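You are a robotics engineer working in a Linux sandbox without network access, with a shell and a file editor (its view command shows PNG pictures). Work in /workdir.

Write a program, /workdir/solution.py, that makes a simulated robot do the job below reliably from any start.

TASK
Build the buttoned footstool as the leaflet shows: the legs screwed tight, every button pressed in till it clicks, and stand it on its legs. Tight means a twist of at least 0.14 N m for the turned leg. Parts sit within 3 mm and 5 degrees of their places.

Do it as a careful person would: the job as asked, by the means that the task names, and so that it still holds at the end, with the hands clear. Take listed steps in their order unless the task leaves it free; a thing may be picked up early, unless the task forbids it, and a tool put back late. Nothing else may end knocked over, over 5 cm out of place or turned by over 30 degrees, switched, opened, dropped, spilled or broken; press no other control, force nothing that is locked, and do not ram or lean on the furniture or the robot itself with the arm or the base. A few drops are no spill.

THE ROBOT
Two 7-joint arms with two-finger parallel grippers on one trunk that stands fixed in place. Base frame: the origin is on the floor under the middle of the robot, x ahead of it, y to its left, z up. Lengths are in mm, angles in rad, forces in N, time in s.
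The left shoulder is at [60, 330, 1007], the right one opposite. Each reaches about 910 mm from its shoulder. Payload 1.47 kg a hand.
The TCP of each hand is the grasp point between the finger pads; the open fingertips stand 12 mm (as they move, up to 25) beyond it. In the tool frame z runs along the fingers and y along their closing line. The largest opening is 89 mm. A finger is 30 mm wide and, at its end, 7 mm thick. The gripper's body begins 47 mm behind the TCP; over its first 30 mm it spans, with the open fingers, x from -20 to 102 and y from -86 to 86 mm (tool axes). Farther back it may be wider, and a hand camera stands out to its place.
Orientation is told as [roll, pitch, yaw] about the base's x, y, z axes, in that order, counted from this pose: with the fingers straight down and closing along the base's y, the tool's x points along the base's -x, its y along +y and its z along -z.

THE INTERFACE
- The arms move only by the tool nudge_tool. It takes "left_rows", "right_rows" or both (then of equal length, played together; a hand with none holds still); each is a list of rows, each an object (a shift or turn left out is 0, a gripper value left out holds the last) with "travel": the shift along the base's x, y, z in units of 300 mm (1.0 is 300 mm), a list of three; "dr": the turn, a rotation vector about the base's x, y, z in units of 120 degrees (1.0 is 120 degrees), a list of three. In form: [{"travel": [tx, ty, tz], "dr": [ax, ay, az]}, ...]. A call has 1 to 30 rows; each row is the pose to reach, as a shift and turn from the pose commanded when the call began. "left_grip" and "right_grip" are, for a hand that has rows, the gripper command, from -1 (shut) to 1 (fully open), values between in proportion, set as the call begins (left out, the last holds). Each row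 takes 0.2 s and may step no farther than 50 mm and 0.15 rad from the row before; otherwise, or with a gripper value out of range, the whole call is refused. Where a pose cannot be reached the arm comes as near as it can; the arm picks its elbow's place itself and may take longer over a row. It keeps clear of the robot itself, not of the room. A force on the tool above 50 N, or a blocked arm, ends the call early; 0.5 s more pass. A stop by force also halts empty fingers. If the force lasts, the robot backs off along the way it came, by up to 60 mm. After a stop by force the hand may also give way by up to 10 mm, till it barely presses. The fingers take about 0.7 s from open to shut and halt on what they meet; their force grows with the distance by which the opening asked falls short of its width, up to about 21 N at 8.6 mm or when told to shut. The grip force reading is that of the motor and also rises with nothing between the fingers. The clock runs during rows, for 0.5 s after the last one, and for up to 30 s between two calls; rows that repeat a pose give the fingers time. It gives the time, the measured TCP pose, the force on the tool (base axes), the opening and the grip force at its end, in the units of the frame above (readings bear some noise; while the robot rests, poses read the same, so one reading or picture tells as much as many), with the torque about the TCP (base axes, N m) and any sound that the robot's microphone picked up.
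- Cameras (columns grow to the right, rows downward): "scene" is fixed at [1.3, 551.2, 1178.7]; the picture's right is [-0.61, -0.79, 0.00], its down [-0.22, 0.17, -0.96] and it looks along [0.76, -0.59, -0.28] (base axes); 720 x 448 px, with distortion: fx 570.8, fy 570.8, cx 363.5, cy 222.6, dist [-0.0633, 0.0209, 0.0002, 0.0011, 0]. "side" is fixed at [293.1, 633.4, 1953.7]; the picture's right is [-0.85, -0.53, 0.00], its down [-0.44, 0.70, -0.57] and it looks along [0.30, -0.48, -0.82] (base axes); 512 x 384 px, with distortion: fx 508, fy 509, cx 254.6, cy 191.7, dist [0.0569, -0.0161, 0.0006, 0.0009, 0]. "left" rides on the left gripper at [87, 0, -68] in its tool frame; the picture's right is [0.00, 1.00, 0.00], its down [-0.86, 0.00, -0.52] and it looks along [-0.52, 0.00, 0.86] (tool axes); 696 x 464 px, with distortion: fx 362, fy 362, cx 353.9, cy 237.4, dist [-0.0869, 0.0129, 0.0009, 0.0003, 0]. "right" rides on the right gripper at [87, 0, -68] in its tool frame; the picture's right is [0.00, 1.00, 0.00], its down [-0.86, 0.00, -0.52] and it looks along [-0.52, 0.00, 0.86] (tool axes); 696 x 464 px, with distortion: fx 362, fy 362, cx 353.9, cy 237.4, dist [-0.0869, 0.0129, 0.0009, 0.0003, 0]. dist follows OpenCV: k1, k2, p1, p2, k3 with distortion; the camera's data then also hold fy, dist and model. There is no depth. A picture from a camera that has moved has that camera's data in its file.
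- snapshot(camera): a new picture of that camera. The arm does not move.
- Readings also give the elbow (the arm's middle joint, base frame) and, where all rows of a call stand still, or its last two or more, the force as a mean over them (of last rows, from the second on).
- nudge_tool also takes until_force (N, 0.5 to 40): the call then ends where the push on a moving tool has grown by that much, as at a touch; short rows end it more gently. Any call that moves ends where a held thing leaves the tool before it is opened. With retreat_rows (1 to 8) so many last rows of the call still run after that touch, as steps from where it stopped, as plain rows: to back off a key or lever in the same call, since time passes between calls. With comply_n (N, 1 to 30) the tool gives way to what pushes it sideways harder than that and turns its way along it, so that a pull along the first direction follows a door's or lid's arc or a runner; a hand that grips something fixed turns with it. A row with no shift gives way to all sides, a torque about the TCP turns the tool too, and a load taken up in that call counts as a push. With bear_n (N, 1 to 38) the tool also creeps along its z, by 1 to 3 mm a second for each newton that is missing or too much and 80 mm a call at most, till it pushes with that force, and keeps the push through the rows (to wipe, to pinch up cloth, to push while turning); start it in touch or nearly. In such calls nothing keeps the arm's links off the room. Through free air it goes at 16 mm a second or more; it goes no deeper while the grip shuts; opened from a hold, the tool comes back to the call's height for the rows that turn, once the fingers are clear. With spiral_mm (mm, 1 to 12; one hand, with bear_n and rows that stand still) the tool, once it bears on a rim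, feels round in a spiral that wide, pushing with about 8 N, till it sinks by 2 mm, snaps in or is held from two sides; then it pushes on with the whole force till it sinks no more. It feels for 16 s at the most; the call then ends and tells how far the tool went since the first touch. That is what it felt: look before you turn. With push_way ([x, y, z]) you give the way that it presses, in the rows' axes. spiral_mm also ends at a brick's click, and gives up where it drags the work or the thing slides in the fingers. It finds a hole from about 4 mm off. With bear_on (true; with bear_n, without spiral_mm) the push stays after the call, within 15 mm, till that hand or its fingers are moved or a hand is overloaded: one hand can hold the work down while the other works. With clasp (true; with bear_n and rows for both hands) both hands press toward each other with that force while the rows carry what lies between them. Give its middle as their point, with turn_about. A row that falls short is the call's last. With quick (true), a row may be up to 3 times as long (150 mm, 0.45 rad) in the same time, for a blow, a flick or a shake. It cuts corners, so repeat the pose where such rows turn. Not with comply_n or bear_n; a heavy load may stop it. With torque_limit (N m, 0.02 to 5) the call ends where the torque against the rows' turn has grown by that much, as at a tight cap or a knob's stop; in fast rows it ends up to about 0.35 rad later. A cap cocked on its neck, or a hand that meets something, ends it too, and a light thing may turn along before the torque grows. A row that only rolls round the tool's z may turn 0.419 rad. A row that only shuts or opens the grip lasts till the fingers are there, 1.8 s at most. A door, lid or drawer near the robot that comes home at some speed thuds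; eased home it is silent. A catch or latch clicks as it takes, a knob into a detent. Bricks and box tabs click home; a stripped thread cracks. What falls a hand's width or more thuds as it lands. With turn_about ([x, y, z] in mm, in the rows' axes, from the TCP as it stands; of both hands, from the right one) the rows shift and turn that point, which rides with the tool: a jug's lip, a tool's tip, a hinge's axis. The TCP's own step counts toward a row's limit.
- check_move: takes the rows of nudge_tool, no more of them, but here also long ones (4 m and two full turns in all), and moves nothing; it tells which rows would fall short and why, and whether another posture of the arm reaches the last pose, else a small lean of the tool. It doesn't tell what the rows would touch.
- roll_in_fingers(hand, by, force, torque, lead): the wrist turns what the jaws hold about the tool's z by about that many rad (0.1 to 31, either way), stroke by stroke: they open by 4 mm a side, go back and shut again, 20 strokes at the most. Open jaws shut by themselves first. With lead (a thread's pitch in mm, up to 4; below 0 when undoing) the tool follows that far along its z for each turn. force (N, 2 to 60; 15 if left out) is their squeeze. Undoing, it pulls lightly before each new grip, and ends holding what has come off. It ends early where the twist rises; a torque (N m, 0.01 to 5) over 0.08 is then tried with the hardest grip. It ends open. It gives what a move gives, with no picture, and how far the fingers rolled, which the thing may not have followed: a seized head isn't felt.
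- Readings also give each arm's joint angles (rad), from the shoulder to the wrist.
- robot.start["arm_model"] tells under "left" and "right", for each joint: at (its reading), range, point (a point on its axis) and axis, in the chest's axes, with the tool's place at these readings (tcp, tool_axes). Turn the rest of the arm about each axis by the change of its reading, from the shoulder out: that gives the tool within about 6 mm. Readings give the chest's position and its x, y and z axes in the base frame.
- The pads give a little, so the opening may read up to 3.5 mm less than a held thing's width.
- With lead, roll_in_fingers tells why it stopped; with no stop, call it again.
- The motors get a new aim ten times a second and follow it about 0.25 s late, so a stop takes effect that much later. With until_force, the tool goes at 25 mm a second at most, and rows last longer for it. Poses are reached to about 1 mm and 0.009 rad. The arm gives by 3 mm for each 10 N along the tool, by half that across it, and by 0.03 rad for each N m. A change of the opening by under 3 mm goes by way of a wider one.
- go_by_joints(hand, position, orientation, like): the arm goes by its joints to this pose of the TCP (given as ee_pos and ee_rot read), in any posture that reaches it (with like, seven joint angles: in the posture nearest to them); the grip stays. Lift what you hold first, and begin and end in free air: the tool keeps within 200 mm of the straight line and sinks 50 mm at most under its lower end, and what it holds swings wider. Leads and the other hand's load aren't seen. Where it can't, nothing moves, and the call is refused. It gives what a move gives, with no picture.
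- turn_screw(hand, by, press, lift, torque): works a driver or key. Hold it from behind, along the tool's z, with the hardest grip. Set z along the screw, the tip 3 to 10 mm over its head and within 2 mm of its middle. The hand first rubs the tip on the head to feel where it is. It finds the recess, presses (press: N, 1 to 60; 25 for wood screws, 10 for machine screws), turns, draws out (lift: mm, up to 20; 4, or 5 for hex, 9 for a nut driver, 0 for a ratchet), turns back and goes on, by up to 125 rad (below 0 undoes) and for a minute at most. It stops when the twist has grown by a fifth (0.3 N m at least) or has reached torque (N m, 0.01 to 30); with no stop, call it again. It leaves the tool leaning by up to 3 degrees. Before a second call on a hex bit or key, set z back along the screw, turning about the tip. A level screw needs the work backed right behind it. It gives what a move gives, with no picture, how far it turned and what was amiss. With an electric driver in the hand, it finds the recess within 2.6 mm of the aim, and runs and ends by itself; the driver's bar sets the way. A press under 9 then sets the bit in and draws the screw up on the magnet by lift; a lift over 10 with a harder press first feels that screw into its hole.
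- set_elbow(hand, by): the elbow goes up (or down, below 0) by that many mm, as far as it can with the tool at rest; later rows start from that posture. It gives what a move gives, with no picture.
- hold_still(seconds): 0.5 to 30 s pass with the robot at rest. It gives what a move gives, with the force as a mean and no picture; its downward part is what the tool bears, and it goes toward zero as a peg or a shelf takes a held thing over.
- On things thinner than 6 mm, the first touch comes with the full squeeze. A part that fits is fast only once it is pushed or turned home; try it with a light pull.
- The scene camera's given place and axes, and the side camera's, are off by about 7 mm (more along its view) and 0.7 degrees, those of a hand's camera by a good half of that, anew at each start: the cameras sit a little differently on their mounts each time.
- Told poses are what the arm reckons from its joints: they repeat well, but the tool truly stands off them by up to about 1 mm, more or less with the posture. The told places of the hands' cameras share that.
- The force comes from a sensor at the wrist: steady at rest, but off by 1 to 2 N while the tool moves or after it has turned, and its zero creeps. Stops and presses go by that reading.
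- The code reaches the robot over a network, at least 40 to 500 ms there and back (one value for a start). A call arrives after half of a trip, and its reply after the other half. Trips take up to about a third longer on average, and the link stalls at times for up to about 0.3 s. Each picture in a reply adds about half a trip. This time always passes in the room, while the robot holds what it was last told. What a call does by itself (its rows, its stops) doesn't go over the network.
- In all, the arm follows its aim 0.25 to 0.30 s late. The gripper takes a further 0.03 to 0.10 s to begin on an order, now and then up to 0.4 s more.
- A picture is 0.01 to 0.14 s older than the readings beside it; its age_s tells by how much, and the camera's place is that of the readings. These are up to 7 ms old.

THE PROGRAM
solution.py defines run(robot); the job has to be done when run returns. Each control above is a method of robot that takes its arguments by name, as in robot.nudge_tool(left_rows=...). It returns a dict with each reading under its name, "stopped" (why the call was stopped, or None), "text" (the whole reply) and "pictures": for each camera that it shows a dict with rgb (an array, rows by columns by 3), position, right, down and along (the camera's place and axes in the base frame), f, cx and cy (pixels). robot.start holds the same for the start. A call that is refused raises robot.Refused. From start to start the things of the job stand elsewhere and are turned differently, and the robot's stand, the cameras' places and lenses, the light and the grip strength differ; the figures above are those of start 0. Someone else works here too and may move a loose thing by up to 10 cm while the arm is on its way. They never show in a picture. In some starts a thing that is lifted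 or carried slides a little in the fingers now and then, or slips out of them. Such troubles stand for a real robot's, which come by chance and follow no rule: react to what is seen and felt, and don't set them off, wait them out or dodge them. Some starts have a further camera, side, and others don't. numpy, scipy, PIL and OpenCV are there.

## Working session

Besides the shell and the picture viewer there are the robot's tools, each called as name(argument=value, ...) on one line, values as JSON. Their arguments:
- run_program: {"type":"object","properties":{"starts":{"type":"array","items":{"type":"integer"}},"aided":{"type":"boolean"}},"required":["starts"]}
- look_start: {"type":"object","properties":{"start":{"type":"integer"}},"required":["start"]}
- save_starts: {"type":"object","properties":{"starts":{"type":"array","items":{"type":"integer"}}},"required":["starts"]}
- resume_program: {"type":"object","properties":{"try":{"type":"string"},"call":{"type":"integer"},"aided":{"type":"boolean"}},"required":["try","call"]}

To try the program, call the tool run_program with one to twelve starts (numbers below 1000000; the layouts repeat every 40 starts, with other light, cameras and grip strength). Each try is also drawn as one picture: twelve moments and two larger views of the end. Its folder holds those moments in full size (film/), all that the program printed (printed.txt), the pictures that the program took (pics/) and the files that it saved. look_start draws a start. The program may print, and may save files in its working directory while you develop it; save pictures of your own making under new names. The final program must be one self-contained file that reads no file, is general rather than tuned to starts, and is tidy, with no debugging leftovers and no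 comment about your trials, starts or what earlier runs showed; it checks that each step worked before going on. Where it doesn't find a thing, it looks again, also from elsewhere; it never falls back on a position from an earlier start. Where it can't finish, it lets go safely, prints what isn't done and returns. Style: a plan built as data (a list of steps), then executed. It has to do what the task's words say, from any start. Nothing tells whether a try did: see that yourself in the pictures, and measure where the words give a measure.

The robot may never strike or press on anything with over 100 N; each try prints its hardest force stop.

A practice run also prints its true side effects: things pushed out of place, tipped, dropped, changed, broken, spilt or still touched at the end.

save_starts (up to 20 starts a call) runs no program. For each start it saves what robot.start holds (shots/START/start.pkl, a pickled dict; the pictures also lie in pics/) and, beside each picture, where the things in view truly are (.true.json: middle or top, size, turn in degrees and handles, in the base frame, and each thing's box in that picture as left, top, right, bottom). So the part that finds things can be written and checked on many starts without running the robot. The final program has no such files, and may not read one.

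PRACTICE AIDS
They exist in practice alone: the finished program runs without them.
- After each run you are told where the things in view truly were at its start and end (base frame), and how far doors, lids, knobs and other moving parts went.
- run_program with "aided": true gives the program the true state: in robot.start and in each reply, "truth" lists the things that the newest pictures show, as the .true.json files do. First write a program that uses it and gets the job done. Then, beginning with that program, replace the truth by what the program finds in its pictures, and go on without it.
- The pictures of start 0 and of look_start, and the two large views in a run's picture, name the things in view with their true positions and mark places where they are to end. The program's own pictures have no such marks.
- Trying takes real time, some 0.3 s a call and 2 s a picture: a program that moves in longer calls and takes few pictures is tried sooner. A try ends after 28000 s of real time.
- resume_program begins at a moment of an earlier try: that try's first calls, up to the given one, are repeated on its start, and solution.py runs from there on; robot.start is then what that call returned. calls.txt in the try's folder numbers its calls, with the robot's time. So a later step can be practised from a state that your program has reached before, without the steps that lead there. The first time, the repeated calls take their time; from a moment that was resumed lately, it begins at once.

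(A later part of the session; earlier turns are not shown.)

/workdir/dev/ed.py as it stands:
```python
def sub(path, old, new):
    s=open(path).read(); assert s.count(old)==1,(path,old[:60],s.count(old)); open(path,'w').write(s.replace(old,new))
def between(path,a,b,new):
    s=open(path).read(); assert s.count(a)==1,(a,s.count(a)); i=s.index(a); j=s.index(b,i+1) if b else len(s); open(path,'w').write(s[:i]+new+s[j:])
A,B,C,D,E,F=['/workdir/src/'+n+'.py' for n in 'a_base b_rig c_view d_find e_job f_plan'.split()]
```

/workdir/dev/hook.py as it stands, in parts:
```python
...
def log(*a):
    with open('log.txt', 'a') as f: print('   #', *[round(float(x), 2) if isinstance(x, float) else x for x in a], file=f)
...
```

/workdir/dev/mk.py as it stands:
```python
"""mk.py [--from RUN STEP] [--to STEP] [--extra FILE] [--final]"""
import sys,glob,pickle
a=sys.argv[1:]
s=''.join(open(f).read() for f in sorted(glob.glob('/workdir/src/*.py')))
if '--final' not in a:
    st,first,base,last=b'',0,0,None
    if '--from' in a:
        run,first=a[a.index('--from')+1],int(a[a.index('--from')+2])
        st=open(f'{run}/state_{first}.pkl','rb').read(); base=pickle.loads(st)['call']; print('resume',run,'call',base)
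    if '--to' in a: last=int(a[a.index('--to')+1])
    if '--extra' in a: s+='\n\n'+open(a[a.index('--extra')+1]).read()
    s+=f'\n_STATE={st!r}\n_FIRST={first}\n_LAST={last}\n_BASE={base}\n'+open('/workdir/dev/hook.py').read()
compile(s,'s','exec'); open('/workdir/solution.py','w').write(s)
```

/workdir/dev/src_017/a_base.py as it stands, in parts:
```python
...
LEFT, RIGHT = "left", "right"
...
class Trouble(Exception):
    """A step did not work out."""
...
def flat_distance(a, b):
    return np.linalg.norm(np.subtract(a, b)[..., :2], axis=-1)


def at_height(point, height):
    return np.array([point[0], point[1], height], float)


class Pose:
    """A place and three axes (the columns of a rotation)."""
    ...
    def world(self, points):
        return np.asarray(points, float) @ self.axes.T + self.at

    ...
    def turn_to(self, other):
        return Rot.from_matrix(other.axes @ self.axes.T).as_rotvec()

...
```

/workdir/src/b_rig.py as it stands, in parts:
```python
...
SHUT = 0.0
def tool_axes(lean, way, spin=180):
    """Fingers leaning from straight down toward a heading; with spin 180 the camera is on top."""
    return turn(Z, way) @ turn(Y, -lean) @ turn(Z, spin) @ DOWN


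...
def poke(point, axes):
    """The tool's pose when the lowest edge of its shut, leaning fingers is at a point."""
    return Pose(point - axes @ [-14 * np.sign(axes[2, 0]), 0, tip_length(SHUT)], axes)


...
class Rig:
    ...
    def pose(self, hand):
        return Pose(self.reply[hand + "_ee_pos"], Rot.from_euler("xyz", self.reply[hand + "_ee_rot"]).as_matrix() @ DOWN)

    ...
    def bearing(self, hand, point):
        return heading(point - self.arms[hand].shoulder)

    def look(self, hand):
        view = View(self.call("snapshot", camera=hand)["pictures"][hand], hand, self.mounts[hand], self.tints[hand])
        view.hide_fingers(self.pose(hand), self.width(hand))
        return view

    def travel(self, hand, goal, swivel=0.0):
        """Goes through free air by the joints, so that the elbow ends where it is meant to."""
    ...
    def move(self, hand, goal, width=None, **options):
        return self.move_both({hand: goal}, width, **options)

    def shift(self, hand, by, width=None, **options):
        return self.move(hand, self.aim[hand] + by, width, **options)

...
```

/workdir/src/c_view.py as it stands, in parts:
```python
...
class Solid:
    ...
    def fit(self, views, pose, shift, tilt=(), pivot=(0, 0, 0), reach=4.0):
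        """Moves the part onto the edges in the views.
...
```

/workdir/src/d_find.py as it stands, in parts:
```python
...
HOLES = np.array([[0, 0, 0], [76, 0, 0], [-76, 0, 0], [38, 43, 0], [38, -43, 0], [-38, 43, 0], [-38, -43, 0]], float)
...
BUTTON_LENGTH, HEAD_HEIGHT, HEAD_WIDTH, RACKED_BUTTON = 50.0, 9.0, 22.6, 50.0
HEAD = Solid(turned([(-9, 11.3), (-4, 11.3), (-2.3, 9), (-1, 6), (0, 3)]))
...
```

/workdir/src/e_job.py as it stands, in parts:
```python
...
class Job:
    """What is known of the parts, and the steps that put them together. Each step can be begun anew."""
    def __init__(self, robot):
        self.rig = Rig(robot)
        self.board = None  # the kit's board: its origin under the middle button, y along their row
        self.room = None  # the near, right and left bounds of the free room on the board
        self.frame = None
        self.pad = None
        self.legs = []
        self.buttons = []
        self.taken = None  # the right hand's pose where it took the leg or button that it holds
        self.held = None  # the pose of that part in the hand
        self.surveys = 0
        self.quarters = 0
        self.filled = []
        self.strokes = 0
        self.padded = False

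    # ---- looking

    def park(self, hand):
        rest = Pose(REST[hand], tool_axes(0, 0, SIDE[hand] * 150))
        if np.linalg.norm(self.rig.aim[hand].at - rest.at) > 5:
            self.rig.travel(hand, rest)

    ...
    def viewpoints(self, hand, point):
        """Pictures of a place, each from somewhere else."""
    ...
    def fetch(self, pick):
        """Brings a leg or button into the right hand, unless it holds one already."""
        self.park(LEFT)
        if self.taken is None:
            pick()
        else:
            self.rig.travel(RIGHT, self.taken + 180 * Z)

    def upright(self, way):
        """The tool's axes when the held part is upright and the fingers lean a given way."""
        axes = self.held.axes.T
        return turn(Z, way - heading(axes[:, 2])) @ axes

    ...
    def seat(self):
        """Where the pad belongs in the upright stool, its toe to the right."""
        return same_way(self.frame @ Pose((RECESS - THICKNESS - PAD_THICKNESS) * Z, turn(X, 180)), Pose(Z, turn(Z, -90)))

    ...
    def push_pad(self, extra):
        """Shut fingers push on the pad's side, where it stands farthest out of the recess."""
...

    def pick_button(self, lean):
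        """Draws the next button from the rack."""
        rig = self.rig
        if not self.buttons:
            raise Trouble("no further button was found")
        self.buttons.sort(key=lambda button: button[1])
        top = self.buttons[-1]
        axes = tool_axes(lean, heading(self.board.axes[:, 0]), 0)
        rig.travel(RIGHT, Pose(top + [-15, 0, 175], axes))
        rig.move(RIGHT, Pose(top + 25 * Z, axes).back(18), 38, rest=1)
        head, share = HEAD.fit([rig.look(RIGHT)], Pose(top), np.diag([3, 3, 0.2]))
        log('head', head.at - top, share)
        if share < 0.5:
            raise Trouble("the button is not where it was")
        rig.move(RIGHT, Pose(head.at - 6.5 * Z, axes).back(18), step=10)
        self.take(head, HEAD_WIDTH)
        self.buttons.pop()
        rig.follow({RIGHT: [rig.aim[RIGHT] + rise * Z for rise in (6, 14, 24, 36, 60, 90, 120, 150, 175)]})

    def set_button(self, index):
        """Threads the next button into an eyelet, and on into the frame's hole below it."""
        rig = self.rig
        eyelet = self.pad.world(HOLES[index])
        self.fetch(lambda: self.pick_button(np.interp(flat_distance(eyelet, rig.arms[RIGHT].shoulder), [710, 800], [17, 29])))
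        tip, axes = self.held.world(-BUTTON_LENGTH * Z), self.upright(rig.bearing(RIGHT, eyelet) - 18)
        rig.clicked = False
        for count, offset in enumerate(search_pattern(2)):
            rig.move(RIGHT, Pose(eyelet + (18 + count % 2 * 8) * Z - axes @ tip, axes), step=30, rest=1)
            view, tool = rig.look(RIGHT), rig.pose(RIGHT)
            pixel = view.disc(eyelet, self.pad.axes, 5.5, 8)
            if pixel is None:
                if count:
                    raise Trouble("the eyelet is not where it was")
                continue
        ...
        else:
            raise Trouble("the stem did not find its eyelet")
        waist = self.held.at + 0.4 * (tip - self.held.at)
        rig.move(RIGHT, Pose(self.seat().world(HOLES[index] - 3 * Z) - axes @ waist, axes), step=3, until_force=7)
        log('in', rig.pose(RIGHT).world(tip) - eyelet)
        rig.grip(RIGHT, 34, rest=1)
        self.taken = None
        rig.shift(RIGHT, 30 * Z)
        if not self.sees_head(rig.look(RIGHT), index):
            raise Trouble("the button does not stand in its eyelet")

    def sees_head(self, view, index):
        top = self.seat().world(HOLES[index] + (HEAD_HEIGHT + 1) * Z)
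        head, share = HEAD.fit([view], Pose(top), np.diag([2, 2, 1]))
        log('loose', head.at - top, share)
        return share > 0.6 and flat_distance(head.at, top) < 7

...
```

```bash
cd /workdir && grep -E '^   #|TRUE (foot|stool)|TRUE covered button \(6[56].*, -5|heard' runs/018_start11/log.txt | cut -c1-150 | awk '{printf "%s\n",$0}' | head -110; sed -n 1,40p runs/018_start11/log.txt | cut -c1-200
```

```text
   # === STEP 31 x call 399 t 781.8 cpu 1
   # === STEP 32 press call 399 t 781.8 cpu 1
   # pressed [-0.31  0.24  2.06] 0
   # pressed [ 0.19 -0.16  1.96] 0
   # pressed [1.69 0.24 1.96] 0
   # pressed [2.39 0.84 1.86] 0
   # pressed [0.59 1.64 1.96] 0
   # pressed [-2.81  2.54  1.46] 0
   # pressed [-2.41  0.34  1.16] 0
   # pressed [-0.81 -2.96  1.86] 0
   # TROUBLE Trouble('the button did not click') ['go', 'press_button']
      TRUE footstool frame (701.0, -23.0, 879.0) 86.0 0 [859.0, 899.0]
      TRUE stool pad (702.0, -22.0, 903.0) -94.0 0 [885.0, 921.0]
      TRUE covered button (658.0, -56.0, 906.0) -81.0 0 [881.0, 931.0]
   # stock [699.75 -21.91 858.24] [-0.  0. -1.] [702.23 -21.33 920.24] 0 0
   # === STEP 32 press call 451 t 867.2 cpu 3
   # pressed [0.49 0.14 1.86] 0
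   # pressed [-0.61  0.14  1.96] 0
   # pressed [1.29 0.14 2.06] 0
   # pressed [3.29 1.24 1.86] 0
   # pressed [0.09 1.64 1.56] 0
   # pressed [-2.11  1.94  0.96] 0
   # pressed [-2.91 -0.26  0.66] 0
   # pressed [-1.11 -2.26  1.26] 0
   # TROUBLE Trouble('the button did not click') ['go', 'press_button']
      TRUE footstool frame (703.0, -22.0, 879.0) 86.0 0 [859.0, 899.0]
      TRUE stool pad (704.0, -21.0, 903.0) -94.0 0 [885.0, 921.0]
      TRUE covered button (660.0, -55.0, 906.0) -82.0 0 [881.0, 931.0]
   # stock [704.34 -20.23 858.24] [-0.  0. -1.] [704.34 -20.23 920.24] 0 0
   # === STEP 32 press call 500 t 954.5 cpu 6
   # pressed [-0.27 -0.16  1.96] 0
   # pressed [0.73 0.24 1.86] 0
   # pressed [1.83 0.64 1.96] 0
   # pressed [1.93 0.34 1.96] 0
   # pressed [0.03 1.94 1.96] 0
   # pressed [-1.77  2.44  2.06] 0
   # pressed [-2.17 -0.36  1.86] 0
   # pressed [-1.47 -2.16  1.86] 0
   # TROUBLE Trouble('the button did not click') ['go', 'press_button']
      TRUE footstool frame (704.0, -21.0, 879.0) 87.0 0 [859.0, 899.0]
      TRUE stool pad (705.0, -20.0, 903.0) -93.0 0 [885.0, 921.0]
      TRUE covered button (661.0, -55.0, 906.0) -82.0 0 [881.0, 931.0]
   # stock [704.34 -20.23 858.24] [-0.  0. -1.] [705.05 -19.88 920.24] 0 0
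   # === STEP 32 press call 549 t 1042.1 cpu 9
   # pressed [-0.07 -0.06  1.66] 0
   # pressed [-0.07  0.04  2.16] 0
   # pressed [2.33 0.84 1.86] 0
   # pressed [ 2.03 -0.16  1.86] 0
   # pressed [0.03 2.34 1.86] 0
   # pressed [-1.47  2.14  1.96] 0
      ! heard: snap
   # pressed [-3.47  0.14  2.26] 1
   # === STEP 33 stock call 570 t 1086.2 cpu 9
      TRUE footstool frame (705.0, -21.0, 879.0) 87.0 0 [859.0, 899.0]
      TRUE stool pad (706.0, -20.0, 903.0) -93.0 0 [885.0, 921.0]
      TRUE covered button (659.0, -56.0, 906.0) -81.0 0 [881.0, 931.0]
   # stock [704.34 -20.23 858.24] [-0.  0. -1.] [703.9  -19.83 920.24] 0 0
   # === STEP 34 inspect call 592 t 1118.7 cpu 11
   # loose [0.89 0.33 0.14] 1.0
   # loose [1.15 0.4  0.09] 1.0
   # loose [1.06 0.5  0.19] 1.0
   # loose [0.95 0.38 0.17] 1.0
   # loose [1.   0.34 0.09] 1.0
   # loose [1.07 0.44 0.21] 1.0
   # loose [0.92 0.34 0.12] 1.0
   # === STEP 31 x call 399 t 781.8 cpu 1
   # === STEP 32 press call 399 t 781.8 cpu 1
400 nudge R t 782.9 [660.4, -56.5, 968.0] F [-0.2, -0.1, 0.2] T [0.01, -0.01, 0.01] w 0.0 g 22.2 q [0.4, 0.4, 0.1, 1.5, -0.2, 0.9, -2.7] ey -261
401 nudge R t 786.1 [660.1, -56.1, 959.3] F [-0.2, -0.3, 0.6] T [0.0, 0.06, 0.0] w 0.0 g 21.8 q [0.4, 0.5, 0.1, 1.6, -0.2, 0.9, -2.7] ey -260
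      ! stopped in row 12 (right hand): touch
   # pressed [-0.31  0.24  2.06] 0
402 nudge R t 787.2 [660.8, -56.8, 966.7] F [0.0, 0.2, -0.1] T [-0.03, 0.0, -0.01] w 0.0 g 21.2 q [0.4, 0.4, 0.1, 1.5, -0.2, 0.9, -2.7] ey -261
403 nudge R t 790.5 [660.6, -56.5, 959.2] F [-0.5, -0.1, 0.8] T [-0.02, 0.0, 0.0] w 0.0 g 23.0 q [0.4, 0.5, 0.1, 1.6, -0.2, 0.9, -2.7] ey -261
      ! stopped in row 13 (right hand): touch
   # pressed [ 0.19 -0.16  1.96] 0
404 nudge R t 791.6 [659.4, -56.0, 966.5] F [0.1, 0.1, -0.1] T [-0.01, 0.0, 0.0] w 0.0 g 22.5 q [0.4, 0.4, 0.1, 1.5, -0.2, 0.9, -2.7] ey -261
405 nudge R t 794.8 [660.7, -56.5, 959.2] F [-0.4, -0.1, 1.1] T [0.0, 0.04, 0.0] w 0.0 g 22.4 q [0.4, 0.5, 0.1, 1.5, -0.2, 0.9, -2.7] ey -261
      ! stopped in row 13 (right hand): touch
406 nudge R t 796.7 [662.1, -56.1, 959.2] F [-5.5, -1.7, 8.6] T [-0.12, 0.17, -0.02] w 0.0 g 21.8 q [0.4, 0.5, 0.1, 1.5, -0.2, 0.9, -2.7] ey -260
   # pressed [1.69 0.24 1.96] 0
407 nudge R t 797.8 [662.0, -56.4, 961.2] F [0.2, 0.6, 0.6] T [-0.08, 0.06, -0.02] w 0.0 g 22.4 q [0.4, 0.5, 0.1, 1.5, -0.2, 0.9, -2.7] ey -261
408 nudge R t 800.2 [662.1, -56.4, 959.1] F [-0.4, -0.1, 0.5] T [-0.01, -0.01, -0.01] w 0.0 g 22.5 q [0.4, 0.5, 0.1, 1.5, -0.2, 0.9, -2.7] ey -261
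      ! stopped in row 9 (right hand): touch
409 nudge R t 802.1 [662.8, -55.5, 959.1] F [-4.8, -3.9, 8.5] T [-0.12, 0.11, 0.02] w 0.0 g 22.3 q [0.4, 0.5, 0.1, 1.5, -0.2, 0.9, -2.7] ey -260
   # pressed [2.39 0.84 1.86] 0
410 nudge R t 803.2 [661.2, -54.6, 961.3] F [-0.1, -0.1, 0.0] T [0.0, -0.02, 0.0] w 0.0 g 22.0 q [0.4, 0.5, 0.1, 1.5, -0.2, 0.9, -2.7] ey -262
411 nudge R t 805.5 [661.1, -54.9, 959.2] F [-0.2, -0.1, 0.6] T [0.0, 0.0, 0.0] w 0.0 g 22.3 q [0.4, 0.5, 0.1, 1.5, -0.2, 0.9, -2.7] ey -262
      ! stopped in row 8 (right hand): touch
412 nudge R t 807.4 [661.0, -54.7, 959.2] F [-0.3, -3.6, 7.4] T [-0.08, 0.09, 0.03] w 0.0 g 21.5 q [0.4, 0.5, 0.1, 1.6, -0.2, 0.9, -2.7] ey -262
   # pressed [0.59 1.64 1.96] 0
413 nudge R t 808.5 [658.4, -53.5, 961.1] F [0.0, -0.1, 0.2] T [0.02, 0.02, 0.0] w 0.0 g 22.0 q [0.4, 0.5, 0.1, 1.5, -0.2, 0.9, -2.7] ey -262
414 nudge R t 810.9 [658.3, -53.4, 958.8] F [-0.9, -0.4, 1.1] T [-0.03, 0.06, -0.01] w 0.0 g 22.0 q [0.4, 0.5, 0.1, 1.5, -0.2, 0.9, -2.7] ey -261
      ! stopped in row 8 (right hand): touch
415 nudge R t 812.8 [657.6, -53.8, 958.7] F [2.0, 0.0, 7.2] T [-0.04, -0.01, -0.01] w 0.0 g 22.3 q [0.4, 0.4, 0.1, 1.6, -0.2, 0.9, -2.7] ey -262
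   # pressed [-2.81  2.54  1.46] 0
416 nudge R t 813.9 [658.0, -56.2, 960.3] F [0.1, 0.0, 0.1] T [0.01, 0.01, -0.01] w 0.0 g 21.7 q [0.4, 0.5, 0.1, 1.5, -0.2, 0.9, -2.7] ey -262
417 nudge R t 816.2 [658.3, -55.8, 958.6] F [-1.1, -0.2, 1.3] T [-0.05, -0.02, -0.01] w 0.0 g 22.0 q [0.4, 0.5, 0.1, 1.5, -0.2, 0.9, -2.7] ey -262
      ! stopped in row 8 (right hand): touch
418 nudge R t 818.2 [658.0, -56.0, 958.4] F [0.4, 2.2, 7.5] T [0.04, -0.04, -0.02] w 0.0 g 21.8 q [0.4, 0.4, 0.1, 1.6, -0.2, 0.9, -2.7] ey -263
   # pressed [-2.41  0.34  1.16] 0
419 nudge R t 819.3 [659.6, -59.3, 959.7] F [-0.2, 0.2, -0.1] T [-0.02, -0.03, -0.01] w 0.0 g 22.1 q [0.4, 0.5, 0.1, 1.5, -0.2, 0.9, -2.7] ey -263
420 nudge R t 821.4 [659.6, -59.2, 959.2] F [-0.9, -0.4, 1.0] T [-0.02, 0.04, 0.0] w 0.0 g 21.9 q [0.4, 0.5, 0.1, 1.5, -0.2, 0.9, -2.7] ey -263
      ! stopped in row 7 (right hand): touch
421 nudge R t 823.3 [659.6, -59.3, 959.1] F [-4.3, 0.0, 8.2] T [0.03, 0.12, 0.0] w 0.0 g 22.3 q [0.3, 0.5, 0.1, 1.6, -0.2, 0.9, -2.7] ey -264
   # pressed [-0.81 -2.96  1.86] 0
```

```bash
cd /workdir && python3 - <<'EOF'
exec(open('/workdir/dev/ed.py').read())
between(E,'        if not self.sees_head(rig.look(RIGHT), index):',None,'''        if not self.head_offsets(rig.look(RIGHT), [index]):
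            raise Trouble("the button does not stand in its eyelet")

    def head_offsets(self, view, indices):
        """For those of the buttons that show in a picture, how far each stands from its hole in the frame."""
        offsets = {}
        for index in indices:
            top = self.seat().world(HOLES[index] + (HEAD_HEIGHT + 1) * Z)
            head, share = HEAD.fit([view], Pose(top), np.diag([2, 2, 1]))
            log('loose', head.at - top, share)
            if share > 0.6 and flat_distance(head.at, top) < 7:
                offsets[index] = at_height(head.at - top, 0)
        return offsets

    def centre_button(self, index, extra):
        """Shifts the pad within its play, so that a loose button comes over its hole."""
        for view in self.viewpoints(RIGHT, self.seat().at):
            loose, fast = self.head_offsets(view, [index]), self.head_offsets(view, self.fastened)
            if loose:
                self.pad = self.seat() + loose[index]
                self.frame += sum(fast.values()) / max(len(fast), 1)
                self.push_pad(extra)
                self.pad = self.seat()
                self.park(LEFT)
                return
        raise Trouble("the button is not where it was")

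    def press_button(self, index):
        """Presses on a button's head till it clicks."""
        rig = self.rig
        for attempt in range(4):
            if attempt:
                self.centre_button(index, 0.7 * (attempt - 1))
            top = self.seat().world(HOLES[index] + HEAD_HEIGHT * Z)
            touch = poke(top, tool_axes(*self.button_attitude(top), 0))
            if np.linalg.norm(rig.aim[RIGHT].turn_to(touch)) > 0.2:
                rig.travel(RIGHT, touch + 80 * Z)
            rig.move(RIGHT, touch + 10 * Z, SHUT, rest=1)
            rig.shift(RIGHT, -20 * Z, step=1.5, until_force=10)
            log('pressed', rig.pose(RIGHT).at - touch.at, int(rig.clicked))
            rig.move(RIGHT, touch + 50 * Z, 38)
            if rig.clicked:
                self.fastened.append(index)
                return
        raise Trouble("the button did not click")

    def inspect(self):
        """Sees that all the heads sit in their places, and takes the hands away."""
        unseen = set(self.fastened)
        for view in self.viewpoints(RIGHT, self.seat().at):
            unseen -= set(self.head_offsets(view, unseen))
            if not unseen:
                self.park(RIGHT)
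                return
        raise Trouble("not all the buttons sit in their places")


''')
sub(E,'''    def pick_button(self, lean):''','''    def button_attitude(self, point):
        """The lean and way with which the right hand works at a point of the pad."""
        reach = flat_distance(point, self.rig.arms[RIGHT].shoulder)
        return np.interp(reach, [710, 800], [17, 29]), self.rig.bearing(RIGHT, point) - 18

    def pick_button(self, lean):''')
sub(E,'''        self.fetch(lambda: self.pick_button(np.interp(flat_distance(eyelet, rig.arms[RIGHT].shoulder), [710, 800], [17, 29])))
        tip, axes = self.held.world(-BUTTON_LENGTH * Z), self.upright(rig.bearing(RIGHT, eyelet) - 18)
''','''        lean, way = self.button_attitude(eyelet)
        self.fetch(lambda: self.pick_button(lean))
        tip, axes = self.held.world(-BUTTON_LENGTH * Z), self.upright(way)
''')
sub(E,'''        self.padded = False

''','''        self.padded = False
        self.fastened = []

''')
EOF
cat > dev/x3.py <<'EOF'
def _prep(job):
    job.padded = True; job.quarters = 2; job.fastened=[0,1,2,3,5,6]
def _pushes(job):
    for off in ([2,0,0],[0,2,0],[-2,0,0],[0,-2,0]):
        job.pad = job.seat() + np.array(off,float)
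        job.push_pad(1.5); job.park(LEFT)
        next(job.viewpoints(RIGHT, job.seat().at))
PLAN = [("x", _prep, ())]*32 + [("press", Job.press_button, (4,)), ("pushes", _pushes, ()), ("inspect", Job.inspect, ())]
EOF
python3 dev/mk.py --from runs/017_start11 31 --extra dev/x3.py
```

```text
resume runs/017_start11 call 399
```

resume_program(try="017_start11", call=399, aided=true)

```text
start 11: the program ran to its end; ended at 863 s after 48 calls; force stops 0; side effects: none; picture: runs/019_start11/film.png
truly, at the start (base frame, mm): footstool frame middle [731.0, 10.0, 789.0], turned -92.0 degrees; stool pad middle [751.0, 270.0, 799.0], turned -2.0 degrees; turned leg middle [640.0, -272.0, 824.0], turned -92.0 degrees; turned leg middle [643.0, -197.0, 824.0], turned -92.0 degrees; turned leg middle [725.0, -275.0, 824.0], turned -92.0 degrees; turned leg middle [728.0, -200.0, 824.0], turned -92.0 degrees; covered button middle [576.0, 183.0, 794.0], turned -92.0 degrees; covered button middle [574.0, 127.0, 794.0], turned -92.0 degrees; covered button middle [572.0, 72.0, 794.0], turned -92.0 degrees; covered button middle [570.0, 16.0, 794.0], turned -92.0 degrees; covered button middle [568.0, -40.0, 794.0], turned -92.0 degrees; covered button middle [565.0, -96.0, 794.0], turned -92.0 degrees; covered button middle [563.0, -152.0, 794.0], turned -92.0 degrees; grey job board middle [711.0, 11.0, 779.0], turned -92.0 degrees
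truly, at the end (base frame, mm): footstool frame middle [701.0, -22.0, 879.0], turned 87.0 degrees; stool pad middle [702.0, -21.0, 903.0], turned -93.0 degrees; turned leg middle [633.0, -121.0, 821.0], turned 165.0 degrees; turned leg middle [769.0, 76.0, 821.0], turned -125.0 degrees; turned leg middle [645.0, 83.0, 821.0], turned 71.0 degrees; covered button middle [705.0, 53.0, 906.0], turned -72.0 degrees; covered button middle [701.0, -22.0, 906.0], turned -71.0 degrees; covered button middle [696.0, -98.0, 906.0], turned -88.0 degrees; covered button middle [746.0, 13.0, 906.0], turned -78.0 degrees; covered button middle [742.0, -63.0, 906.0], turned -84.0 degrees; covered button middle [660.0, 18.0, 906.0], turned -74.0 degrees; covered button middle [656.0, -58.0, 906.0], turned -81.0 degrees; grey job board middle [711.0, 11.0, 779.0], turned -92.0 degrees
The footstool is built and stands on its legs.
```

```bash
cd /workdir && grep -vE 'TRUE (turned|covered)|snap right' runs/019_start11/log.txt | sed -E 's/ T \[[^]]*\]//; s/ g [0-9.]+//' | cut -c1-150 | head -90
```

```text
   # === STEP 31 x call 399 t 781.8 cpu 0
   # === STEP 32 press call 399 t 781.8 cpu 0
400 nudge R t 782.9 [660.4, -56.4, 967.7] F [0.0, 0.0, 0.2] w 0.0 q [0.4, 0.4, 0.1, 1.5, -0.2, 0.9, -2.7] ey -261
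401 nudge R t 786.2 [660.1, -56.1, 959.3] F [0.2, 0.2, 0.2] w 0.0 q [0.4, 0.5, 0.1, 1.6, -0.2, 0.9, -2.7] ey -260
      ! stopped in row 13 (right hand): touch
   # pressed [-0.31  0.24  2.06] 0
402 nudge R t 787.3 [660.2, -56.6, 1006.9] F [0.3, -0.6, -0.4] w 38.0 q [0.4, 0.4, 0.1, 1.5, -0.2, 1.0, -2.7] ey -263
403 go_by R t 791.2 [647.9, -46.9, 1089.6] F [-0.5, -1.1, -0.5] w 38.0 q [0.5, 0.2, -0.0, 1.6, 0.0, 0.8, -0.0] ey -280
      TRUE stool pad (702.0, -22.0, 903.0) -94.0 0 [885.0, 921.0]
   # loose [ 3.3   1.14 -0.01] 1.0
   # loose [ 1.32 -0.37  0.13] 1.0
   # loose [ 1.63 -0.2   0.13] 1.0
   # loose [ 1.48 -0.27  0.12] 1.0
   # loose [ 1.36 -0.27  0.2 ] 1.0
   # loose [ 1.4  -0.28  0.19] 1.0
   # loose [ 1.4  -0.33  0.07] 1.0
   # push right [ 0. 80.  0.] 1.77
405 go_by L t 792.6 [469.9, 380.2, 1059.4] F [-0.4, -0.7, 0.2] w 75.9 q [-0.1, -0.2, -0.0, 2.0, 0.0, 1.4, -0.6] ey 329
406 go_by R t 794.4 [799.2, -27.3, 997.0] F [-0.2, -1.1, -0.8] w 38.0 q [0.4, 0.9, -0.0, 0.8, 0.0, 0.9, -0.0] ey -231
407 nudge R t 796.1 [799.1, -27.1, 938.1] F [-0.4, -1.6, -0.2] w 0.0 q [0.4, 0.9, 0.0, 1.0, 0.0, 0.7, -0.0] ey -231
408 nudge R t 798.2 [789.9, -26.7, 938.8] F [1.5, -0.5, 0.8] w 0.0 q [0.4, 0.8, -0.0, 1.1, 0.0, 0.7, -0.0] ey -232
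409 nudge R t 799.6 [795.4, -26.8, 937.6] F [0.1, 0.4, 0.1] w 0.0 q [0.4, 0.9, 0.0, 1.0, 0.0, 0.7, -0.0] ey -232
410 nudge R t 800.7 [795.9, -27.2, 997.7] F [0.1, 0.0, 0.1] w 50.4 q [0.4, 0.9, -0.0, 0.9, 0.0, 0.9, -0.0] ey -232
411 go_by R t 804.6 [662.0, -57.0, 1037.2] F [0.8, 1.4, 0.3] w 50.4 q [0.4, 0.4, 0.0, 1.4, -0.1, 1.1, -2.7] ey -258
412 nudge R t 806.0 [662.1, -56.7, 967.7] F [0.3, 1.2, 0.2] w 0.0 q [0.4, 0.5, 0.0, 1.5, -0.2, 0.9, -2.7] ey -257
413 nudge R t 809.1 [662.0, -57.9, 959.5] F [0.4, -0.3, 0.6] w 0.0 q [0.4, 0.5, 0.0, 1.5, -0.2, 0.9, -2.7] ey -257
      ! heard: snap | stopped in row 12 (right hand): touch
   # pressed [ 0.15 -1.27  2.26] 1
414 nudge R t 810.2 [661.4, -55.5, 1007.2] F [0.3, -0.2, -0.5] w 38.0 q [0.4, 0.4, 0.1, 1.4, -0.1, 1.0, -2.7] ey -259
   # === STEP 33 pushes call 414 t 810.2 cpu 0
   # push right [ 0. 80.  0.] 2.0
415 go_by R t 814.2 [799.2, -28.7, 998.2] F [-0.4, -1.6, -0.1] w 38.0 q [0.4, 0.9, -0.0, 0.8, 0.0, 0.9, -0.0] ey -231
416 nudge R t 815.9 [799.2, -28.6, 938.0] F [-0.1, -1.0, 0.1] w 0.0 q [0.4, 0.9, -0.0, 1.0, 0.0, 0.7, -0.0] ey -230
417 nudge R t 818.2 [789.0, -27.8, 938.6] F [2.4, -0.2, 0.6] w 0.0 q [0.4, 0.8, -0.0, 1.1, 0.0, 0.7, -0.0] ey -231
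418 nudge R t 819.5 [794.1, -27.9, 937.4] F [0.0, 0.0, -0.1] w 0.0 q [0.4, 0.9, -0.0, 1.0, 0.0, 0.7, -0.0] ey -231
419 nudge R t 820.6 [793.8, -28.2, 998.2] F [-0.4, -0.2, 0.0] w 49.9 q [0.4, 0.9, -0.0, 0.9, 0.0, 0.9, -0.0] ey -232
420 go_by R t 822.4 [649.2, -46.3, 1088.6] F [-0.6, -0.1, -0.1] w 49.9 q [0.4, 0.2, 0.0, 1.6, -0.0, 0.8, 0.0] ey -281
      TRUE stool pad (700.0, -22.0, 903.0) -94.0 0 [885.0, 921.0]
   # push left [-120.   -0.    0.] 2.0
422 go_by R t 824.2 [470.1, -270.0, 1060.5] F [-0.3, -0.1, -0.4] w 49.9 q [0.2, -0.2, -0.0, 2.0, 0.0, 1.3, -0.4] ey -333
423 go_by L t 826.9 [717.9, 120.6, 996.9] F [-0.3, -0.5, 0.2] w 75.9 q [0.3, 0.6, 0.0, 1.1, -0.0, 1.2, -0.0] ey 267
424 nudge L t 829.4 [718.7, 119.6, 936.1] F [-0.2, -0.3, 0.4] w 0.0 q [0.3, 0.7, 0.0, 1.3, -0.0, 1.0, -0.0] ey 266
425 nudge L t 831.7 [718.2, 107.9, 937.9] F [0.1, 1.7, 1.6] w 0.0 q [0.3, 0.7, 0.0, 1.2, -0.0, 1.0, -0.0] ey 261
426 nudge L t 833.2 [718.0, 113.2, 936.2] F [0.1, -0.1, 0.1] w 0.0 q [0.3, 0.7, 0.0, 1.2, -0.0, 1.0, -0.0] ey 264
427 nudge L t 834.8 [718.4, 114.0, 996.6] F [0.1, -0.3, 0.0] w 49.9 q [0.3, 0.6, 0.0, 1.1, -0.0, 1.2, -0.0] ey 265
428 go_by L t 837.5 [470.8, 379.0, 1059.8] F [0.3, -0.3, 0.0] w 49.9 q [-0.1, -0.2, -0.0, 2.0, 0.0, 1.4, -0.6] ey 329
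429 go_by R t 839.2 [649.2, -45.9, 1089.2] F [-0.1, -0.2, -0.3] w 49.9 q [0.4, 0.2, 0.0, 1.6, -0.0, 0.8, 0.0] ey -281
      TRUE stool pad (700.0, -24.0, 903.0) -94.0 0 [885.0, 921.0]
   # push right [  0. -80.   0.] 2.0
431 go_by R t 840.9 [593.1, -8.9, 995.5] F [-0.2, 0.0, -0.1] w 49.9 q [0.5, 0.4, 0.1, 1.4, -0.0, 1.2, 0.0] ey -246
432 nudge R t 842.6 [593.5, -8.9, 936.5] F [-0.1, 0.0, 0.0] w 0.0 q [0.5, 0.5, 0.0, 1.5, -0.0, 1.0, 0.0] ey -240
433 nudge R t 844.9 [603.8, -10.0, 935.9] F [-2.8, -0.4, 1.0] w 0.0 q [0.5, 0.5, 0.0, 1.5, -0.0, 1.1, 0.0] ey -237
434 nudge R t 846.2 [599.2, -9.3, 936.0] F [0.0, 0.0, -0.1] w 0.0 q [0.5, 0.5, 0.0, 1.5, -0.0, 1.0, 0.0] ey -238
435 nudge R t 847.3 [598.7, -9.7, 995.4] F [0.0, 0.1, -0.4] w 49.7 q [0.5, 0.4, 0.0, 1.4, -0.0, 1.2, 0.0] ey -242
436 go_by R t 849.5 [649.8, -46.4, 1088.7] F [-0.3, 0.1, -0.2] w 49.7 q [0.5, 0.2, -0.0, 1.6, 0.0, 0.8, -0.0] ey -280
      TRUE footstool frame (701.0, -23.0, 879.0) 86.0 0 [859.0, 899.0]
      TRUE stool pad (702.0, -24.0, 903.0) -94.0 0 [885.0, 921.0]
   # push right [120.   0.   0.] 2.0
438 go_by R t 851.3 [702.6, -164.7, 996.0] F [0.0, 0.0, -0.2] w 49.7 q [0.3, 0.6, -0.0, 1.1, 0.0, 1.3, -0.0] ey -276
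439 nudge R t 853.8 [702.5, -165.0, 935.3] F [-0.4, 0.0, -0.1] w 0.0 q [0.3, 0.6, -0.0, 1.3, 0.0, 1.1, -0.0] ey -276
440 nudge R t 856.1 [704.2, -157.4, 936.7] F [0.2, -4.2, 1.2] w 0.0 q [0.3, 0.6, -0.0, 1.3, 0.0, 1.1, -0.0] ey -272
441 nudge R t 857.4 [703.0, -159.2, 935.5] F [0.2, -0.1, 0.2] w 0.0 q [0.3, 0.6, -0.0, 1.3, 0.0, 1.1, -0.0] ey -274
442 nudge R t 858.6 [702.7, -159.6, 995.9] F [-0.1, -0.1, 0.2] w 49.9 q [0.3, 0.6, -0.0, 1.1, 0.0, 1.3, -0.0] ey -275
443 go_by R t 860.1 [649.0, -47.0, 1089.0] F [0.1, 0.2, 0.2] w 49.9 q [0.4, 0.2, 0.1, 1.6, -0.0, 0.8, 0.0] ey -284
      TRUE footstool frame (701.0, -22.0, 879.0) 87.0 0 [859.0, 899.0]
      TRUE stool pad (702.0, -21.0, 903.0) -93.0 0 [885.0, 921.0]
   # === STEP 34 inspect call 444 t 860.1 cpu 1
445 go_by R t 861.3 [649.4, -47.3, 1089.1] F [0.4, -0.3, 0.3] w 49.9 q [0.4, 0.2, 0.1, 1.6, -0.0, 0.8, 0.0] ey -284
   # loose [0.34 0.51 0.13] 1.0
   # loose [0.78 0.65 0.07] 1.0
   # loose [0.23 0.66 0.18] 1.0
   # loose [0.53 0.73 0.12] 1.0
   # loose [0.61 0.41 0.09] 1.0
   # loose [0.31 0.74 0.17] 1.0
   # loose [0.28 0.34 0.14] 1.0
447 go_by R t 863.2 [470.1, -270.7, 1060.4] F [0.0, 0.0, -0.3] w 49.9 q [0.2, -0.2, -0.0, 2.0, -0.0, 1.3, -0.4] ey -332
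```

```bash
cd /workdir && python3 dev/mk.py && python3 -m pyflakes solution.py 2>&1 | head
```

```text
python3.13: No module named pyflakes
```

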